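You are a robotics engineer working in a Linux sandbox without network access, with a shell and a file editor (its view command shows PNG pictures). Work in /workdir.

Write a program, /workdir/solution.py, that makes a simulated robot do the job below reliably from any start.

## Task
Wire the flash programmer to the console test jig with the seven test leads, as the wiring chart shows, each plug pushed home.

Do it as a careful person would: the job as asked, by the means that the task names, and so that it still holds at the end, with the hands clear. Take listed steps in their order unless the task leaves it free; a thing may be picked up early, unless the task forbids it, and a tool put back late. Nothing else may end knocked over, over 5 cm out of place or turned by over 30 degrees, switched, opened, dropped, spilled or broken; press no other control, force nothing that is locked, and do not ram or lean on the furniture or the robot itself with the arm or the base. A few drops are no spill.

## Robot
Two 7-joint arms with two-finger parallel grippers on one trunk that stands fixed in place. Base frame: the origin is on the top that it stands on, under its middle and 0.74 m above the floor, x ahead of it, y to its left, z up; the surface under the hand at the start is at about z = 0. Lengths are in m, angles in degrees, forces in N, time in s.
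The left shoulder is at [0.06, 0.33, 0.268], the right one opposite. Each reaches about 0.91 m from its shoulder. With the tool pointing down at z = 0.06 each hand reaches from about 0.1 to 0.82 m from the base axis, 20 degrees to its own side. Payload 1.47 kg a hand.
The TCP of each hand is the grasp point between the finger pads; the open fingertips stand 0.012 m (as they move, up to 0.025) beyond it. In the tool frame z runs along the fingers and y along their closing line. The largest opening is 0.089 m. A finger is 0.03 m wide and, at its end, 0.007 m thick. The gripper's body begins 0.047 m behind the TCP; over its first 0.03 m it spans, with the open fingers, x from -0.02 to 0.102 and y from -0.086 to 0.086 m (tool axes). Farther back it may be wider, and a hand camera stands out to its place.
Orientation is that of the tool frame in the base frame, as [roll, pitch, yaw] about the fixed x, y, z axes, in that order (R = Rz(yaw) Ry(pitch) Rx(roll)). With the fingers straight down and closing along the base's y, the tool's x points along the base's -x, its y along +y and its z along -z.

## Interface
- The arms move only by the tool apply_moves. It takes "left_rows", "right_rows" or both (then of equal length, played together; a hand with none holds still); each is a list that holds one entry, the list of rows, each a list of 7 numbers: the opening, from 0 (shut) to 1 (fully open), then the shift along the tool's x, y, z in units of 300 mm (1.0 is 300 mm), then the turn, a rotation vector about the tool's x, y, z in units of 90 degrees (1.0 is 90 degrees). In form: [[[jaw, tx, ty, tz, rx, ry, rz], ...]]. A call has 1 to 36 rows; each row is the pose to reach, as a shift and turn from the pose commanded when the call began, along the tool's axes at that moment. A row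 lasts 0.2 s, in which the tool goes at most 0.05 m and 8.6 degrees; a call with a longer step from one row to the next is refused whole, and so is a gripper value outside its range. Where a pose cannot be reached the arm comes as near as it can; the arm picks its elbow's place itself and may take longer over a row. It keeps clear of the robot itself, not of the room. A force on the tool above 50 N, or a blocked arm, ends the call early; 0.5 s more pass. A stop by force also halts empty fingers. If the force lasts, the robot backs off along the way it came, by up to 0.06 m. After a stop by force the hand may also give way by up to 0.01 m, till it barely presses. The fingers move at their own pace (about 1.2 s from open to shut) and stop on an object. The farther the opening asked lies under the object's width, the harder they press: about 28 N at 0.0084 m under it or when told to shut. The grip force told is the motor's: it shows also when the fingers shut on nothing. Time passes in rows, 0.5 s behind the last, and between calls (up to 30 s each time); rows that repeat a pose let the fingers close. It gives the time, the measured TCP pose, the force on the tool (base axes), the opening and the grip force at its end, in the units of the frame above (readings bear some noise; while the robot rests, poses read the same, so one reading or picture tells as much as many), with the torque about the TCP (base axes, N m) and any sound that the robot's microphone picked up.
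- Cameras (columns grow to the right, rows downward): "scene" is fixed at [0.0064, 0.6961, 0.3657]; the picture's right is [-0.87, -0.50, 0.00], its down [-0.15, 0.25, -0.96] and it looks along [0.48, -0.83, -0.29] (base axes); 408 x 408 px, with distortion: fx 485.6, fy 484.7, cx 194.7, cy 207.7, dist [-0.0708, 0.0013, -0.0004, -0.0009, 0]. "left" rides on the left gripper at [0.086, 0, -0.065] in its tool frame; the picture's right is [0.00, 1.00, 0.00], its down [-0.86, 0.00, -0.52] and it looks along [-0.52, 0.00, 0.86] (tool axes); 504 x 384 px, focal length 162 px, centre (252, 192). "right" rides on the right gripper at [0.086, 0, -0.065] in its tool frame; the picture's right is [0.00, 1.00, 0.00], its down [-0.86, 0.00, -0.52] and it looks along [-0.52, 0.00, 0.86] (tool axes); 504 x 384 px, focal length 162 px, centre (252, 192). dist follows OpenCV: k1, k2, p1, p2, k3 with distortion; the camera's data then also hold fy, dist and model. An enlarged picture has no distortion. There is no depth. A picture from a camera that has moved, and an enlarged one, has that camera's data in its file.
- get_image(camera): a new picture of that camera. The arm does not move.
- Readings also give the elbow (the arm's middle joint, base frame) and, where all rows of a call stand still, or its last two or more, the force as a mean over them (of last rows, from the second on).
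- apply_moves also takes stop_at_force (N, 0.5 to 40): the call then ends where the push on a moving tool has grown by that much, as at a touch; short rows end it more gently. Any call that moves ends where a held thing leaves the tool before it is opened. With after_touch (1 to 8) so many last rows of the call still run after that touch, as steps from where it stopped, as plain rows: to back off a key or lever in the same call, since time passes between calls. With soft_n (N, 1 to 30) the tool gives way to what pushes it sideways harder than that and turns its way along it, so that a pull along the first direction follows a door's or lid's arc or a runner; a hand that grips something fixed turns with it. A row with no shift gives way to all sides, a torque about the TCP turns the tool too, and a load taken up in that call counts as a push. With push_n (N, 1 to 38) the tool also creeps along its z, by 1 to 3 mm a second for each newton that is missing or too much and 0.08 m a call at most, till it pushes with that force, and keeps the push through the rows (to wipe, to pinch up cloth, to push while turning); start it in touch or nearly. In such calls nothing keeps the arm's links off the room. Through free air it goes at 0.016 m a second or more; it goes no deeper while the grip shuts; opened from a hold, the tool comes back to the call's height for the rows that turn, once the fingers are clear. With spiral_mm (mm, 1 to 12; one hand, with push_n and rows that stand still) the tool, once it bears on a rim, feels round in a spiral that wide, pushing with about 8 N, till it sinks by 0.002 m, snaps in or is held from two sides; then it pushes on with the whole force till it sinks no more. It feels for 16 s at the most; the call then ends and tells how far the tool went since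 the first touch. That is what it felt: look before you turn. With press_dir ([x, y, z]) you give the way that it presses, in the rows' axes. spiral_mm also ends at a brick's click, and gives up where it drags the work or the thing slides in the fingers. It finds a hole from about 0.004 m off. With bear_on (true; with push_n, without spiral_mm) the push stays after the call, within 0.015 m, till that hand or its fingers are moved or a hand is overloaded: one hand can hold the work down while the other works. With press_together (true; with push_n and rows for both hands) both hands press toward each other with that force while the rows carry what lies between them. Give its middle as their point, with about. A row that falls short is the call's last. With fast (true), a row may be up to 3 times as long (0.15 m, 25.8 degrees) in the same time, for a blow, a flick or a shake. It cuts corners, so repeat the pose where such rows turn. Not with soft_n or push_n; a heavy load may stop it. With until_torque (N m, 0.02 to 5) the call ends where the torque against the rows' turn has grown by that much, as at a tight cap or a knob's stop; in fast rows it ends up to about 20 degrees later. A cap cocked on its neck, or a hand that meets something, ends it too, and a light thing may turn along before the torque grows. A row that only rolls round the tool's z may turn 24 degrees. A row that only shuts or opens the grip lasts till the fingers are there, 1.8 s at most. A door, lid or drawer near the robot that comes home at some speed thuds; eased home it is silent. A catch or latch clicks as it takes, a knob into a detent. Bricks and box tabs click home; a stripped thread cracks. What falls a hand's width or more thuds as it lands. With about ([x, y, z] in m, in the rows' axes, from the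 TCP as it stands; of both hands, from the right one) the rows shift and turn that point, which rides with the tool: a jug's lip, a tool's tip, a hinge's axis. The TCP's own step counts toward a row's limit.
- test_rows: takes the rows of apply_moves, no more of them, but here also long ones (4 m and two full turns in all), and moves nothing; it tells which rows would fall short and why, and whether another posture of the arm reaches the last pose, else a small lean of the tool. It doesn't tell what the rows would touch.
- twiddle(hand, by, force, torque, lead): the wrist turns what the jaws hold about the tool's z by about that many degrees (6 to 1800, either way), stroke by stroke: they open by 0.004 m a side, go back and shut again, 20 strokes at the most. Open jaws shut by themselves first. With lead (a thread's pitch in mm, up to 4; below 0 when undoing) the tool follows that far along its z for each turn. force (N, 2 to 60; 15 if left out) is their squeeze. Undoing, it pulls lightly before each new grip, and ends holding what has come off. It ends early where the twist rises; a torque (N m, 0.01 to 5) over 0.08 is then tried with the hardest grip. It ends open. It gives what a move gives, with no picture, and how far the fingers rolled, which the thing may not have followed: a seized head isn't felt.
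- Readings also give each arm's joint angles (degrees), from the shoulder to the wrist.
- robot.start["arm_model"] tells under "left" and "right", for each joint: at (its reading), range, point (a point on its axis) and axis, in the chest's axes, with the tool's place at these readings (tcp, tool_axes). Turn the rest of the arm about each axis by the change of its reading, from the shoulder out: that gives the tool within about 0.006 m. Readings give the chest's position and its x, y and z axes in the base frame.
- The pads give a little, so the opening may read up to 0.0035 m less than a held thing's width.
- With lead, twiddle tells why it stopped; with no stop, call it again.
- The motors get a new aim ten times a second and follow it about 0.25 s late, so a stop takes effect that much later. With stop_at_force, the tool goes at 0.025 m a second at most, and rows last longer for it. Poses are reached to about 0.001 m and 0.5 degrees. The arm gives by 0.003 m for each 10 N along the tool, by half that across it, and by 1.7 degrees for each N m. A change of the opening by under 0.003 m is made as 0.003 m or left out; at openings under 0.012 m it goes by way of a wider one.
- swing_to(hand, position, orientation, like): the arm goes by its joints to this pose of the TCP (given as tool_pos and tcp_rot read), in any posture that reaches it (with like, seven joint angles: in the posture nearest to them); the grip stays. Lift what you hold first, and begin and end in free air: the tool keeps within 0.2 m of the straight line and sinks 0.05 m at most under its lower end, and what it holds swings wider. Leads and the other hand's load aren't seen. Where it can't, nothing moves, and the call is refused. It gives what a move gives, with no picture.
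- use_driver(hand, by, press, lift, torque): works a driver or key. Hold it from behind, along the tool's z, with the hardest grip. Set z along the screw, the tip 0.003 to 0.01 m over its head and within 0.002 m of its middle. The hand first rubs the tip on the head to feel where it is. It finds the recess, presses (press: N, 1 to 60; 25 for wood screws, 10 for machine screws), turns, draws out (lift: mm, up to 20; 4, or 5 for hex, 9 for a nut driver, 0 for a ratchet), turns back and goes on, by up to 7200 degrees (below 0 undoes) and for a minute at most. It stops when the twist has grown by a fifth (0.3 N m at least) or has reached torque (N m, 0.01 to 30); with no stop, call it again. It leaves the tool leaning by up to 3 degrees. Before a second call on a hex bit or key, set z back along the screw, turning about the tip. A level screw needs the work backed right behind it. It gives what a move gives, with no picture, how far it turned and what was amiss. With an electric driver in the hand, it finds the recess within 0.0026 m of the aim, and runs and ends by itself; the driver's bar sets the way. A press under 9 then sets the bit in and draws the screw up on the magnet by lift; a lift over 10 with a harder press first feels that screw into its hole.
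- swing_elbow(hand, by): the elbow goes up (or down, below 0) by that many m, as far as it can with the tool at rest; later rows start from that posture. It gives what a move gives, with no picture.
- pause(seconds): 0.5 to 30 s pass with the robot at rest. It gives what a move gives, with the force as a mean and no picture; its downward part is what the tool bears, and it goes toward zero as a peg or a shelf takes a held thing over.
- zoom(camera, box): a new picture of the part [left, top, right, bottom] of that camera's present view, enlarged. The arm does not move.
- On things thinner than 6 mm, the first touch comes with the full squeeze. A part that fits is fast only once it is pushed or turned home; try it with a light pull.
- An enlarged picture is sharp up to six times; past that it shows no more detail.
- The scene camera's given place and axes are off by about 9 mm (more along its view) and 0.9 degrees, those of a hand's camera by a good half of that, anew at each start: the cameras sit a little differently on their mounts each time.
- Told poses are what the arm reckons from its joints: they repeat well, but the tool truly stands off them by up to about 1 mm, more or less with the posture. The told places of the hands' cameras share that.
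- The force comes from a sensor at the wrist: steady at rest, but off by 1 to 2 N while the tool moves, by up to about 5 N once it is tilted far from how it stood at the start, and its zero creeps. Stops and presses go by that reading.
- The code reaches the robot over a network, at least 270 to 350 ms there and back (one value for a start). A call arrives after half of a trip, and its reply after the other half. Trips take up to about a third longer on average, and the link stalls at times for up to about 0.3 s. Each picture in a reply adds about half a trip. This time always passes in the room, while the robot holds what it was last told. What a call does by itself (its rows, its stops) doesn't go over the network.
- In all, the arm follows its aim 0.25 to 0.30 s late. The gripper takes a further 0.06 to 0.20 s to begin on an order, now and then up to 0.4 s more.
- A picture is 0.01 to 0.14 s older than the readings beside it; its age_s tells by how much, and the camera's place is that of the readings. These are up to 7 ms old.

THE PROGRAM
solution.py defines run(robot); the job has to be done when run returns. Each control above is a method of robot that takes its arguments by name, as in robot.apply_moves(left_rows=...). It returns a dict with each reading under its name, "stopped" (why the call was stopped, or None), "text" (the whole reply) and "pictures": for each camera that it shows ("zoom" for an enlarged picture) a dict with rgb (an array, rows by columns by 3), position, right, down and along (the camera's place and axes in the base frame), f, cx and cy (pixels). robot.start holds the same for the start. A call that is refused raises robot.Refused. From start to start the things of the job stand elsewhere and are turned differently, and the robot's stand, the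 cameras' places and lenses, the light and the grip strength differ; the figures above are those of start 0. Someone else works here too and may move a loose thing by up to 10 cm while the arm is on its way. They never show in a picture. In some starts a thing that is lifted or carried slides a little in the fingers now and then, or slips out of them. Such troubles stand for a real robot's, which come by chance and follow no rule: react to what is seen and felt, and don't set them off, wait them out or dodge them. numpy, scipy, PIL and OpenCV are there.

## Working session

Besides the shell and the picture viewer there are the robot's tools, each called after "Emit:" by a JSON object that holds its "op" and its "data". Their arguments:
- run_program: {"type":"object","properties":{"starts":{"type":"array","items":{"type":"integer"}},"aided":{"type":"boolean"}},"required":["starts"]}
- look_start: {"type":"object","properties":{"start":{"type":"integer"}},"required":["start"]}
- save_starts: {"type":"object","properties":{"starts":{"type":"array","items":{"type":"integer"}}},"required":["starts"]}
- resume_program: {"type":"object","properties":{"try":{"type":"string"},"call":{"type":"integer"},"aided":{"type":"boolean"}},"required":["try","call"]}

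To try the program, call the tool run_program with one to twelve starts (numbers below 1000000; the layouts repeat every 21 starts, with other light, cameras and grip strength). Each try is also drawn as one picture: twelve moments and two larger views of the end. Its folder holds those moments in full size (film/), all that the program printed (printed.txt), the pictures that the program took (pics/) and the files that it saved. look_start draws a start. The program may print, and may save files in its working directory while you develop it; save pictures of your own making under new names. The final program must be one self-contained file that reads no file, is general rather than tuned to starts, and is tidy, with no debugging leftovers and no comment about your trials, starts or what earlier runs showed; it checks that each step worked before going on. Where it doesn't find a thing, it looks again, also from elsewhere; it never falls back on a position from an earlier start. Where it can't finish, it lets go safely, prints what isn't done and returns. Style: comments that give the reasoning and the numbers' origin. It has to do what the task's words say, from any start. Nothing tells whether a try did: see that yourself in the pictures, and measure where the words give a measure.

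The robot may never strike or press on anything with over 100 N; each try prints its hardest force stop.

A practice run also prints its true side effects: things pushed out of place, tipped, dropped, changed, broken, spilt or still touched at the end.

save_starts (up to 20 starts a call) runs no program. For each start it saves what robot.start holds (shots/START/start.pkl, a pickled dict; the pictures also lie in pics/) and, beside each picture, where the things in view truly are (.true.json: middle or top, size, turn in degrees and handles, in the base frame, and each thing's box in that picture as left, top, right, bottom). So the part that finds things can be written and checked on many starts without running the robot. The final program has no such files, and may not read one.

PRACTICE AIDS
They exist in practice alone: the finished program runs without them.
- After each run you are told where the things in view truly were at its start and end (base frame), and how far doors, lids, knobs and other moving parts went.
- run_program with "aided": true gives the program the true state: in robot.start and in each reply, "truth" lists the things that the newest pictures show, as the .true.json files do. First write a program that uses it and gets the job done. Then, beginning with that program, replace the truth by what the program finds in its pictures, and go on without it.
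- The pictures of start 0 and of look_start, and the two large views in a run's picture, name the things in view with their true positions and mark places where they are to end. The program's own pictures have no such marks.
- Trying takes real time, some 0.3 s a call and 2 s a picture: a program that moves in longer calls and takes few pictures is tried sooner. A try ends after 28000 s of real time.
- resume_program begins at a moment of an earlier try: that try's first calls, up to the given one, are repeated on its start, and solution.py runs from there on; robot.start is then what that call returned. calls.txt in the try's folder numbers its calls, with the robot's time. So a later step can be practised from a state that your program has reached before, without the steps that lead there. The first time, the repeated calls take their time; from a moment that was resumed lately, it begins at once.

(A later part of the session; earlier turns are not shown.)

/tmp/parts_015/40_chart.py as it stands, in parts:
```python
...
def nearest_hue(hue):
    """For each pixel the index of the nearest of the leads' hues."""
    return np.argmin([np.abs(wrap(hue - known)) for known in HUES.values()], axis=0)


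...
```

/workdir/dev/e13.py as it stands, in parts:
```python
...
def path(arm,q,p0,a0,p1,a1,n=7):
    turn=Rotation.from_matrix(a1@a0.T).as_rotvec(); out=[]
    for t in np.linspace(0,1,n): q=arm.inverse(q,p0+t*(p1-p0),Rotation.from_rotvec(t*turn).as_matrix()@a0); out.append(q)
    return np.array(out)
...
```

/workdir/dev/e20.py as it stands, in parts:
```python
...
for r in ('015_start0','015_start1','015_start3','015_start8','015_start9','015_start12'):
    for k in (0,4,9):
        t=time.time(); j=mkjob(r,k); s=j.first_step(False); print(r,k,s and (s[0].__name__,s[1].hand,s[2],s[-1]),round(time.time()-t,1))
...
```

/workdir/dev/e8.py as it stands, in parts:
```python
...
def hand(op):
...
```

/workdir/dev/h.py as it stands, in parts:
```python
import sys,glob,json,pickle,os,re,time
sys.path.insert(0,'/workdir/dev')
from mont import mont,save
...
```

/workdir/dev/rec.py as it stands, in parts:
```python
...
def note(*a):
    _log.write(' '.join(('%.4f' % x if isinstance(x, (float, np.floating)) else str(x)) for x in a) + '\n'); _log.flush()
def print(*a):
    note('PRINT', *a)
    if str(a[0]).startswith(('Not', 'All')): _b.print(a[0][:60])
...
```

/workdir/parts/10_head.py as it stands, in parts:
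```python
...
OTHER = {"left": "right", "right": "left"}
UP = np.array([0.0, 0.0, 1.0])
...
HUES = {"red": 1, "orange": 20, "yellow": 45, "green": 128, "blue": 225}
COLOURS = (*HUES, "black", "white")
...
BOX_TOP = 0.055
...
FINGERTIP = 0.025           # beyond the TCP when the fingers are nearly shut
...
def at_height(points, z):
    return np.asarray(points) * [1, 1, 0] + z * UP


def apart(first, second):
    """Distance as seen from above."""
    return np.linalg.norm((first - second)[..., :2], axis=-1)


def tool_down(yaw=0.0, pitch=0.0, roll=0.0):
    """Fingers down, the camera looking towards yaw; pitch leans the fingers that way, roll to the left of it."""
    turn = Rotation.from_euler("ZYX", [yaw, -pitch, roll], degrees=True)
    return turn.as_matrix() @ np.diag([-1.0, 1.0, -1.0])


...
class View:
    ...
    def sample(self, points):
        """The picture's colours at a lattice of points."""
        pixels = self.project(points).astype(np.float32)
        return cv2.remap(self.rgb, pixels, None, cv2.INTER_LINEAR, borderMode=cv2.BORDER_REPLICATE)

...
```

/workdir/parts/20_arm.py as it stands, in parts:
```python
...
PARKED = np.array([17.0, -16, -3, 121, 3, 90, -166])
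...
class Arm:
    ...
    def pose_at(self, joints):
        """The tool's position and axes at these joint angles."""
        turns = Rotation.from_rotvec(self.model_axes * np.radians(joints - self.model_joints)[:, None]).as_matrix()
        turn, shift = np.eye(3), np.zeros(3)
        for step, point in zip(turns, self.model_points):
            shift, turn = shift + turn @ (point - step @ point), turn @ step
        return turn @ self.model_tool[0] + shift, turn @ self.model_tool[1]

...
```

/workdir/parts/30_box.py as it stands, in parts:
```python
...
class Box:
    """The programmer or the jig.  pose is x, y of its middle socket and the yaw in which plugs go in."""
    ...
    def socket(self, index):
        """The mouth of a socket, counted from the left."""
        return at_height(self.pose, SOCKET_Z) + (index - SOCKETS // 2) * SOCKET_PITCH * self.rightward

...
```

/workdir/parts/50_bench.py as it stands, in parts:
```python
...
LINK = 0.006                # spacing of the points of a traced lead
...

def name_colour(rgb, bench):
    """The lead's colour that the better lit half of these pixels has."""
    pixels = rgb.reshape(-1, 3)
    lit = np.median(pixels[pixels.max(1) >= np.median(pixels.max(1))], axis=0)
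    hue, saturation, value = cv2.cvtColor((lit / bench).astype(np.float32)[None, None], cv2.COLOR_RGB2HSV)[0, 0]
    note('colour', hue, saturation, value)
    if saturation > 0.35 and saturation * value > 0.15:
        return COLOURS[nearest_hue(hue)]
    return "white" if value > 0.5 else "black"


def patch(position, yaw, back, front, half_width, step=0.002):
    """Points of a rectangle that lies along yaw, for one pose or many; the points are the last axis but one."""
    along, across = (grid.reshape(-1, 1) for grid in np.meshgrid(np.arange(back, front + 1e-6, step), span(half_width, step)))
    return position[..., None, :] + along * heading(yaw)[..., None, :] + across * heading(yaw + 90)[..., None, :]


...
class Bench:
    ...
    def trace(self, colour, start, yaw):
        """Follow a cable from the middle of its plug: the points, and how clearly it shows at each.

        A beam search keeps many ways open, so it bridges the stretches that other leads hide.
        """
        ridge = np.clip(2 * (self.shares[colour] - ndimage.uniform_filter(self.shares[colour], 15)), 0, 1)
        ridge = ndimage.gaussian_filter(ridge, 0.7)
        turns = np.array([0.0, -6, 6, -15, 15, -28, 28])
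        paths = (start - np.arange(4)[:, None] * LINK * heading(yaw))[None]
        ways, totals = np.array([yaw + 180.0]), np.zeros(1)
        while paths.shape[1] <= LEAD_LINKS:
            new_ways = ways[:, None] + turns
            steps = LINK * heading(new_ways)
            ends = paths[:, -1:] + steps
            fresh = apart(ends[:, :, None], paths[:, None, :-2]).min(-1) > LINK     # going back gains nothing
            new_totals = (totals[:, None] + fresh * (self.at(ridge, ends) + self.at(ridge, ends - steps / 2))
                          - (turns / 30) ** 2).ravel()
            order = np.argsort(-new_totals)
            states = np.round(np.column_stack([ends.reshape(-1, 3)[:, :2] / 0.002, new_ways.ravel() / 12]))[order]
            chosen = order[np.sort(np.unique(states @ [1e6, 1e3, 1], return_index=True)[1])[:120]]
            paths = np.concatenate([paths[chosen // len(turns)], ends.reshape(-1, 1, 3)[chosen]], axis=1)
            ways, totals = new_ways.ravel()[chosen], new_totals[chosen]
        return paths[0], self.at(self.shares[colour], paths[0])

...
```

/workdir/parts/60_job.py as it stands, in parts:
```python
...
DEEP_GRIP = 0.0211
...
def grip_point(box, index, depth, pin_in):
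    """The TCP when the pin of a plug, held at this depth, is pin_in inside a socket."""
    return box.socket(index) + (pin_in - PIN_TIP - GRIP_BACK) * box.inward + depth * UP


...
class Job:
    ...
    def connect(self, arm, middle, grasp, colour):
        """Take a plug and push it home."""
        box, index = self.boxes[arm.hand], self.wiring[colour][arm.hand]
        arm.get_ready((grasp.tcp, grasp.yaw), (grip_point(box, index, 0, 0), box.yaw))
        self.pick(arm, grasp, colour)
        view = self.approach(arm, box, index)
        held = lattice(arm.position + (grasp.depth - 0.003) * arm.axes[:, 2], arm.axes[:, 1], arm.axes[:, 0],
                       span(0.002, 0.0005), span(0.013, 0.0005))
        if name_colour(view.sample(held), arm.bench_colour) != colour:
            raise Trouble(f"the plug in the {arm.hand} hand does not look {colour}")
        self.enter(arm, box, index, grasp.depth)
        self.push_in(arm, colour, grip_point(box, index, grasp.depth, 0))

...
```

```bash
cd /workdir && python - <<'E'
import sys; sys.path.insert(0,'/workdir')
from dev.sub import *
sub(N,"fresh = apart(ends[:, :, None], paths[:, None, :-2]).min(-1) > LINK     #","fresh = apart(ends[:, :1], paths[:, :-2:2]).min(1, keepdims=True) > 1.3 * LINK     #")
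E
sed -i 's/for k in (0,4,9):/for k in (0,):/' dev/e20.py; python -m dev.e20
```

```text
015_start0 0 ('connect', 'left', array([0.408 , 0.132 , 0.0055]), 'orange') 3.5
015_start1 0 ('connect', 'left', array([0.4172, 0.232 , 0.0055]), 'blue') 3.3
015_start3 0 ('connect', 'left', array([0.364 , 0.193 , 0.0055]), 'orange') 3.4
015_start8 0 ('connect', 'left', array([0.379 , 0.339 , 0.0055]), 'orange') 3.9
015_start9 0 ('draw', 'left', array([0.4089, 0.0715, 0.0055]), 'blue') 3.7
015_start12 0 ('connect', 'right', array([ 0.2974, -0.3969,  0.0055]), 'red') 3.5
014_start1 blu:221,0.72,0.29 ora:27,0.90,0.40
014_start12 blu:219,0.75,0.51 ora:25,0.95,0.67 red:4,0.88,0.51 red:4,0.90,0.57
015_start0 WRONG bla:26,0.14,0.12 bla:50,0.16,0.11 blu:214,0.77,0.31 blu:220,0.76,0.38 ora:24,0.91,0.61 ora:27,0.94,0.50 red:3,0.83,0.48 whi:32,0.14,0.46 whi:32,0.18,0.35 whi:36,0.14,0.49 yel:44,0.93,0.55 yel:44,0.96,0.51 yel:45,0.95,0.57 yel:45,0.95,0.61 yel:45,0.96,0.53 yel:45,0.97,0.47
015_start1 bla:24,0.18,0.13 bla:33,0.17,0.11 bla:33,0.21,0.10 bla:34,0.23,0.09 bla:36,0.19,0.15 bla:47,0.16,0.09 blu:219,0.74,0.33 blu:220,0.75,0.30 ora:23,0.75,0.34 ora:25,0.93,0.49 red:4,0.72,0.27
015_start12 bla:30,0.16,0.14 bla:36,0.20,0.15 bla:40,0.18,0.12 blu:220,0.75,0.40 ora:23,0.87,0.51 ora:25,0.93,0.64 ora:26,0.92,0.69 ora:26,0.92,0.78 ora:26,0.93,0.67 ora:26,0.93,0.75 red:4,0.86,0.54 red:4,0.88,0.61 whi:36,0.10,0.69 yel:45,0.95,0.63 yel:46,0.92,0.53
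015_start3 ora:24,0.90,0.44
015_start8 WRONG bla:30,0.16,0.18 bla:31,0.19,0.17 bla:31,0.21,0.08 bla:31,0.21,0.16 bla:40,0.14,0.17 bla:40,0.18,0.15 bla:49,0.26,0.11 blu:217,0.71,0.33 ora:25,0.92,0.34 ora:27,0.91,0.52 whi:28,0.14,0.44
015_start9 WRONG bla:24,0.23,0.10 ora:25,0.93,0.55 whi:26,0.12,0.45 whi:28,0.14,0.50 whi:30,0.12,0.54 whi:30,0.13,0.53 whi:34,0.14,0.50
```

```bash
cd /workdir && python - <<'E'
import sys; sys.path.insert(0,'/workdir')
from dev.sub import *
cut(N,'def name_colour','def patch(','''def looks_like(colour, rgb, bench):
    """Whether pixels of a held plug go with a lead's colour.  Between the fingers white is down to 0.35, black to 0.18."""
    pixels = rgb.reshape(-1, 3)
    lit = np.median(pixels[pixels.max(1) >= np.median(pixels.max(1))], axis=0)
    hue, saturation, value = cv2.cvtColor((lit / bench).astype(np.float32)[None, None], cv2.COLOR_RGB2HSV)[0, 0]
    note('colour', hue, saturation, value)
    if colour in HUES:
        return saturation > 0.35 and colour in (COLOURS[nearest_hue(hue - 4)], COLOURS[nearest_hue(hue + 4)])
    return saturation < 0.6 and (value > 0.2 if colour == "white" else value < 0.33)


''')
sub(J,'if name_colour(view.sample(held), arm.bench_colour) != colour:','if not looks_like(colour, view.sample(held), arm.bench_colour):')
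E
cat > dev/e21.py <<'E'
from dev.h import *
from dev.e8 import hand
from scipy.spatial import cKDTree
j=Job(Fake); HB=np.vstack(hand(0.0)); PL=np.vstack(hand(0.012))
for hp,pose in (('left',(0.455,0.055,0)),('left',(0.40,0.055,0)),('right',(0.39,-0.043,-7)),('right',(0.44,-0.09,-5)),('right',(0.38,-0.16,9))):
  for idx in ((6,5,4,3,0) if hp=='left' else (0,1,2,3,6)):
    arm=j.arms[OTHER[hp]]; box=Box('x',pose); T=cKDTree(grip_point(box,idx,DEEP_GRIP,0.014)+PL@tool_down(box.yaw).T)
    inboard = -arm.side * box.rightward
    beside = (box.socket(idx) - box.socket(3)) @ inboard + 0.085
    axes = tool_down(box.yaw + arm.side * 71, -52)
    touch = (at_height(box.pose, BOX_TOP) + np.clip(beside, 0.05, 0.1) * inboard + np.interp(beside, [0.11, 0.15], [0.032, 0.06]) * box.inward)
    spot = touch - axes @ [-0.016, 0, FINGERTIP] + 0.004 * UP
    p0,a0=arm.pose_at(PARKED); p1=spot + 0.085 * inboard + 0.04 * UP; turn=Rotation.from_matrix(axes@a0.T).as_rotvec()
    d=[T.query((p0+t*(p1-p0)+HB@(Rotation.from_rotvec(t*turn).as_matrix()@a0).T)[::3])[0].min() for t in np.linspace(0,1,7)]
    e=[T.query((p1+t*(spot-p1)+HB@axes.T)[::3])[0].min() for t in (0.33,0.66,1)]
    print(hp,pose,idx,np.round(np.r_[d,e]*1000))
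E
python -m dev.e21
```

```text
left (0.455, 0.055, 0) 6 [107.  91.  84.  72.  51.  47.  53.  33.  26.  18.]
left (0.455, 0.055, 0) 5 [136. 121. 113. 101.  81.  73.  74.  53.  34.  22.]
left (0.455, 0.055, 0) 4 [165. 151. 143. 133. 111.  99.  89.  63.  42.  17.]
left (0.455, 0.055, 0) 3 [195. 179. 168. 155. 131. 116. 102.  75.  51.  26.]
left (0.455, 0.055, 0) 0 [284. 263. 246. 227. 198. 175. 154. 127. 100.  73.]
left (0.4, 0.055, 0) 6 [102.  93.  92.  68.  53.  51.  53.  33.  26.  18.]
left (0.4, 0.055, 0) 5 [132. 123. 121.  98.  82.  77.  74.  53.  34.  22.]
left (0.4, 0.055, 0) 4 [162. 152. 148. 129. 111. 100.  89.  63.  42.  17.]
left (0.4, 0.055, 0) 3 [192. 179. 172. 151. 131. 117. 102.  75.  51.  26.]
left (0.4, 0.055, 0) 0 [281. 263. 249. 224. 197. 176. 154. 127. 100.  73.]
right (0.39, -0.043, -7) 0 [88. 80. 80. 57. 45. 47. 53. 33. 26. 18.]
right (0.39, -0.043, -7) 1 [118. 109. 109.  87.  74.  72.  76.  53.  34.  22.]
right (0.39, -0.043, -7) 2 [148. 139. 137. 118. 104.  97.  90.  65.  42.  17.]
right (0.39, -0.043, -7) 3 [178. 167. 161. 141. 124. 113. 102.  76.  53.  26.]
right (0.39, -0.043, -7) 6 [267. 251. 239. 213. 190. 173. 154. 127. 100.  74.]
right (0.44, -0.09, -5) 0 [137. 116. 103.  84.  59.  50.  53.  33.  26.  18.]
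right (0.44, -0.09, -5) 1 [166. 146. 133. 113.  89.  77.  76.  53.  34.  22.]
right (0.44, -0.09, -5) 2 [196. 176. 163. 145. 119. 103.  90.  65.  42.  17.]
right (0.44, -0.09, -5) 3 [225. 204. 187. 167. 139. 120. 102.  76.  53.  26.]
right (0.44, -0.09, -5) 6 [314. 288. 266. 239. 206. 179. 154. 127. 100.  74.]
right (0.38, -0.16, 9) 0 [212. 188. 164. 125.  94.  73.  53.  33.  26.  18.]
right (0.38, -0.16, 9) 1 [241. 216. 194. 155. 122.  98.  76.  53.  34.  22.]
right (0.38, -0.16, 9) 2 [270. 244. 223. 184. 149. 120.  90.  65.  42.  17.]
right (0.38, -0.16, 9) 3 [299. 270. 246. 206. 168. 137. 102.  76.  53.  26.]
right (0.38, -0.16, 9) 6 [387. 352. 322. 278. 235. 195. 154. 127. 100.  74.]
```

```bash
cd /workdir && cat build.sh lg.sh && ./build.sh && wc -l parts/*.py dev/rec.py && cat parts/10_head.py parts/20_arm.py
```

```text
#!/bin/sh
cd /workdir && cat parts/*.py dev/rec.py > solution.py && python -m py_compile solution.py && echo built
#!/bin/sh
# compact log
grep -v "^  #\|cand\|plan\|^follow\|^chart\|^hover\|^CAL\|^fit\|^eased\|^refine\|^hold\|no grasp\|^push.*\] $\|Not done" runs/$1/log.txt | sed 's/np.float64//g; s/np.float32//g; s/array//g; s/\([0-9]\.[0-9]\{3\}\)[0-9]*/\1/g; s/  */ /g; s/np\.//g; s/,* 0.005\]/]/g; s/Grasp(middle=([^)]*), //; s/[(),]//g; s/PRINT Trying again/!!/; s/^push.*snap/SNAP/; s/^entry \([0-9]\) \([^ ]*\) \([^ ]*\).*/e\1:\3/; s/SURVEY/\nS/; s/STEP//; s/depth=0.021//; s/flat=True_*//; s/roll=0//' | cut -c1-${2:-110} | tr '\n' ' ' | sed 's/ S \([0-9]\)/\nS\1/g; s/  */ /g'; echo
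built
  148 parts/10_head.py
  160 parts/20_arm.py
  193 parts/30_box.py
   80 parts/40_chart.py
  242 parts/50_bench.py
  552 parts/60_job.py
   42 dev/rec.py
 1417 total
"""Wire the flash programmer to the console test jig with the seven test leads.

The robot finds the two rows of sockets, corrects its hand cameras on them and
reads the wiring chart.  Then it repeats: look over the bench, take a plug that
lies free (or first draw one out by its cable), push it home and check it.
The left hand serves the programmer and the right hand the jig.

Lengths are in m, forces in N and angles in degrees, in the base frame.
"""
import re
from collections import Counter
from dataclasses import dataclass

import cv2
import numpy as np
from scipy import ndimage
from scipy.optimize import least_squares, linear_sum_assignment, minimize
from scipy.spatial.transform import Rotation

HANDS = ("left", "right")
SIDE = {"left": 1, "right": -1}
OTHER = {"left": "right", "right": "left"}
UP = np.array([0.0, 0.0, 1.0])

# Hues of the coloured leads, once a picture is balanced on the grey bench.
HUES = {"red": 1, "orange": 20, "yellow": 45, "green": 128, "blue": 225}
COLOURS = (*HUES, "black", "white")

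# Both boxes, as measured in rectified pictures.
SOCKETS = 7
SOCKET_PITCH = 0.030
SOCKET_Z = 0.030
BOX_HALF_LENGTH = 0.114
BOX_DEPTH = 0.082
BOX_TOP = 0.055

# A plug, along its axis from the middle of its square body, measured likewise.
PLUG_HALF_WIDTH = 0.0055
BODY_HALF_LENGTH = 0.012
PIN_TIP = 0.026
CONE_END = -0.022
CABLE_RADIUS = 0.0016
CABLE_LENGTH = 0.42

# The gripper, from the robot's data sheet.
FULL_OPENING = 0.089
FINGERTIP = 0.025           # beyond the TCP when the fingers are nearly shut

# Middle and radius of what the robot itself stands on: its two arms and its camera's pole.
ROBOT_FEET = [(np.array([0.06, 0.33, 0]), 0.068), (np.array([0.06, -0.33, 0]), 0.068), (np.array([0.02, 0, 0]), 0.075)]


class Trouble(Exception):
    """A step did not go as it should; the text says what was seen or felt."""


# ---------------------------------------------------------------- geometry

def heading(yaw):
    angle = np.radians(yaw)
    return np.stack([np.cos(angle), np.sin(angle), 0 * angle], -1)


def bearing(vector):
    return np.degrees(np.arctan2(vector[..., 1], vector[..., 0]))


def wrap(angle):
    return (angle + 180) % 360 - 180


def at_height(points, z):
    return np.asarray(points) * [1, 1, 0] + z * UP


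def apart(first, second):
    """Distance as seen from above."""
    return np.linalg.norm((first - second)[..., :2], axis=-1)


def tool_down(yaw=0.0, pitch=0.0, roll=0.0):
    """Fingers down, the camera looking towards yaw; pitch leans the fingers that way, roll to the left of it."""
    turn = Rotation.from_euler("ZYX", [yaw, -pitch, roll], degrees=True)
    return turn.as_matrix() @ np.diag([-1.0, 1.0, -1.0])


def lattice(origin, across, down, columns, rows):
    """Points of a plane, laid out as the pixels of a picture."""
    return origin + columns[None, :, None] * across + rows[:, None, None] * down


def span(half, step):
    count = int(round(half / step))
    return np.arange(-count, count + 1) * step


class View:
    """A picture with its camera.  mount is the camera's shift and turn (rad) off its told place."""

    def __init__(self, picture, mount):
        self.picture = picture
        self.rgb = picture["rgb"]
        told = Rotation.from_matrix(np.column_stack([picture[k] for k in ("right", "down", "along")]))
        self.position = np.asarray(picture["position"]) + told.apply(mount[:3])
        self.axes = (told * Rotation.from_rotvec(mount[3:])).as_matrix()
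        self.focal = picture["f"]
        self.centre = np.array([picture["cx"], picture["cy"]]) - 0.5

    def project(self, points):
        local = (points - self.position) @ self.axes
        return local[..., :2] / np.maximum(local[..., 2:], 1e-3) * self.focal + self.centre

    def on_level(self, pixels, z):
        """Where the rays of these pixels meet the height z."""
        flat = (np.asarray(pixels, float) - self.centre) / self.focal
        rays = np.concatenate([flat, np.ones(flat.shape[:-1] + (1,))], -1) @ self.axes.T
        return self.position + rays * (z - self.position[2]) / rays[..., 2:]

    def sample(self, points):
        """The picture's colours at a lattice of points."""
        pixels = self.project(points).astype(np.float32)
        return cv2.remap(self.rgb, pixels, None, cv2.INTER_LINEAR, borderMode=cv2.BORDER_REPLICATE)

    def shows(self, points):
        pixels = self.project(points)
        return ((pixels >= 0) & (pixels < self.rgb.shape[1::-1])).all(-1)

    def behind_fingers(self, points):
        """The nearly shut fingers fill a wedge that begins a little under the picture's middle."""
        right, down = np.moveaxis((self.project(points) - self.centre) / self.focal, -1, 0)
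        return (down > 0.08) & (np.abs(right) < 0.15 + 0.5 * down)

    def grey(self, points):
        return self.sample(points).mean(2, dtype=np.float32)


def best_match(image, template):
    """Best correlation of a template, and its place in pixels off the image's middle (right, down)."""
    scores = cv2.matchTemplate(image, template, cv2.TM_CCOEFF_NORMED)
    _, score, _, (column, row) = cv2.minMaxLoc(scores[1:-1, 1:-1])
    offset = []
    for index, size, (before, peak, after) in ((column, scores.shape[1], scores[row + 1, column:column + 3]),
                                               (row, scores.shape[0], scores[row:row + 3, column + 1])):
        fraction = (after - before) / (2 * max(2 * peak - before - after, 1e-6))
        offset.append(index + 1 + np.clip(fraction, -1, 1) - (size - 1) / 2)
    return score, np.array(offset)


# ---------------------------------------------------------------- arms

# Joint angles of three postures; the same angles give mirror images on the two arms.
# Parked, the elbow is up and the camera overlooks the hand's half of the bench.
PARKED = np.array([17.0, -16, -3, 121, 3, 90, -166])
# With the wrist turned over, its 76 mm offset points at the shoulder instead of away from it,
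# so the hand gets nearer to the arm's foot.  By way of the halfway posture the hand stays high.
HALF_TURNED = np.array([0.0, -15, 12, 140, -85, 0, -70])
TURNED_OVER = np.array([-45.0, -14, 58, 142, -163, -45, 40])
# The yaws that the last joint allows, counted outwards from the line from shoulder to hand, with the
# wrist plain and turned over.  Beyond them the robot would swing its elbow out, where a wall may stand.
WRIST_RANGES = {False: (8, 230), True: (-130, 190)}


class Arm:
    """One arm with its gripper and hand camera."""

    def __init__(self, robot, hand, sounds):
        self.robot, self.hand, self.side, self.sounds = robot, hand, SIDE[hand], sounds
        model = robot.start["arm_model"][hand]
        chest = np.array(robot.start["chest position"])
        self.model_joints = np.array(model["at"])
        self.model_points = np.array(model["point"]) + chest
        self.model_axes = np.array(model["axis"])
        self.model_tool = np.array(model["tcp"]) + chest, np.array(model["tool_axes"]).T
        self.shoulder = at_height(self.model_points[0], 0)
        self.mount, self.bench_colour = np.zeros(6), None
        self.take_readings(robot.start)
        self.opening, self.carrying = self.width, False

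    def take_readings(self, reply):
        def reading(name):
            return reply[f"{self.hand}_{name}"]
        self.position = np.array(reading("tool_pos"))
        self.axes = Rotation.from_euler("xyz", reading("tcp_rot"), degrees=True).as_matrix()
        self.joints = np.array(reading("joint angles"))
        self.width = reading("grip_width")
        self.force = np.array(reply.get(f"{self.hand}_mean force", reading("wrist_force")))
        self.stopped = reply["stopped"]
        self.sounds += re.findall(r"snap|pop", str(reply.get("heard", "")))
        self.aim = self.position, self.axes

    def look(self, box):
        return View(self.robot.zoom(camera=self.hand, box=list(box))["pictures"]["zoom"], self.mount)

    def move(self, *legs, loaded=False, **options):
        """Go through the legs in one call.

        Rows count from the pose last commanded.  In free air that is the measured pose; a loaded
        arm is bent away from it, so there the last aim is used.
        """
        origin, origin_axes = self.aim if loaded else (self.position, self.axes)
        position, axes, opening, poses = origin, origin_axes, self.opening, []
        for leg in legs:
            shift = np.zeros(3) if leg.position is None else leg.position - position
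            turn = np.zeros(3) if leg.axes is None else Rotation.from_matrix(leg.axes @ axes.T).as_rotvec()
            opening = opening if leg.opening is None else leg.opening
            count = int(max(np.linalg.norm(shift) / leg.step, np.degrees(np.linalg.norm(turn)) / 8.2)) + 1
            for part in [*np.arange(1, count + 1) / count, *[1] * leg.rest]:
                poses.append((position + part * shift, Rotation.from_rotvec(part * turn).as_matrix() @ axes, opening))
            position, axes, _ = poses[-1]
        for first in range(0, len(poses), 36):
            batch = poses[first:first + 36]
            rows = [np.r_[min(gap / FULL_OPENING, 1), (place - origin) @ origin_axes / 0.3,
                          Rotation.from_matrix(origin_axes.T @ turned).as_rotvec(degrees=True) / 90].tolist()
                    for place, turned, gap in batch]
            self.take_readings(self.robot.apply_moves(**{f"{self.hand}_rows": [rows]}, **options))
            origin, origin_axes, self.opening = batch[-1]
            if self.stopped:
                return
            self.aim = origin, origin_axes

    def travel(self, *legs, **options):
        """A move through free air, which has to arrive."""
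        self.move(*legs, **options)
        if self.stopped:
            raise Trouble(self.stopped)
        if np.linalg.norm(self.position - self.aim[0]) > 0.008:
            raise Trouble(f"the {self.hand} hand fell short of its aim")

    @property
    def turned_over(self):
        return bool(self.joints[5] < 5)

    def wrist_turn(self, yaw, position, turned_over):
        """A yaw as the wrist counts it."""
        middle = np.mean(WRIST_RANGES[turned_over])
        return middle + wrap(self.side * (yaw - bearing(position - self.shoulder)) - middle)

    def reach(self, points, turned_over):
        """How far points lie inside the part of the bench where this hand works with its fingers down.

        The bounds were taken with test_rows.  Turned over, the elbow nears the trunk as the hand goes inboard.
        """
        radius, inboard = apart(points, self.shoulder), -self.side * bearing(points - self.shoulder)
        nearest, farthest = (np.interp(inboard, [30, 80], [0.152, 0.21]), 0.55) if turned_over else (0.23, 0.6)
        return np.minimum.reduce([radius - nearest, farthest - radius, self.side * points[..., 1] + 0.08, points[..., 0] - 0.11])

    def best_reach(self, points):
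        return np.maximum(self.reach(points, False), self.reach(points, True))

    def can_reach(self, positions, yaws, turned_over):
        least, most = WRIST_RANGES[turned_over]
        turns = self.wrist_turn(yaws, positions, turned_over)
        return (self.reach(positions, turned_over) > 0) & (least < turns) & (turns < most)

    def way_to(self, position, yaw, step=0.045):
        """Legs to a pose with the fingers down, turning the way round that the wrist can."""
        start = at_height(self.position, max(self.position[2], position[2]))
        halfway = (start + position) / 2
        turn = (self.wrist_turn(bearing(-self.axes[:, 0]), start, self.turned_over)
                + self.wrist_turn(yaw, position, self.turned_over)) / 2
        return (Leg(start, step=step), Leg(halfway, tool_down(bearing(halfway - self.shoulder) + self.side * turn), step=step),
                Leg(position, tool_down(yaw), step=step, rest=1))

    def pose_at(self, joints):
        """The tool's position and axes at these joint angles."""
        turns = Rotation.from_rotvec(self.model_axes * np.radians(joints - self.model_joints)[:, None]).as_matrix()
        turn, shift = np.eye(3), np.zeros(3)
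        for step, point in zip(turns, self.model_points):
            shift, turn = shift + turn @ (point - step @ point), turn @ step
        return turn @ self.model_tool[0] + shift, turn @ self.model_tool[1]

    def swing(self, joints):
        position, axes = self.pose_at(joints)
        angles = Rotation.from_matrix(axes).as_euler("xyz", degrees=True)
        self.take_readings(self.robot.swing_to(hand=self.hand, position=position.tolist(), orientation=angles.tolist(),
                                               like=joints.tolist()))
        if self.stopped:
            raise Trouble(self.stopped)

    def get_ready(self, *poses):
        """Turn the parked wrist over, unless it reaches these (position, yaw) as it is; the first counts most."""
        plain, turned = ([self.can_reach(*pose, turned_over) for pose in poses] for turned_over in (False, True))
        if turned > plain:
            self.swing(HALF_TURNED)
            self.swing(TURNED_OVER)

    def park(self):
        if np.abs(self.joints - PARKED).max() < 6:
            return
        if self.position[2] < 0.125:
            self.move(Leg(at_height(self.position, 0.14), step=0.025))
        if self.turned_over:
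            if self.position[2] < 0.2:      # from far out the swing would sag
                self.move(Leg(at_height(self.pose_at(PARKED)[0], 0.14)))
            self.swing(HALF_TURNED)
        self.swing(PARKED)


@dataclass
class Leg:
    """A straight part of a move.  What is None stays as it is; rest counts rows of standing still."""
    position: np.ndarray = None
    axes: np.ndarray = None
    opening: float = None
    step: float = 0.045
    rest: int = 0
```

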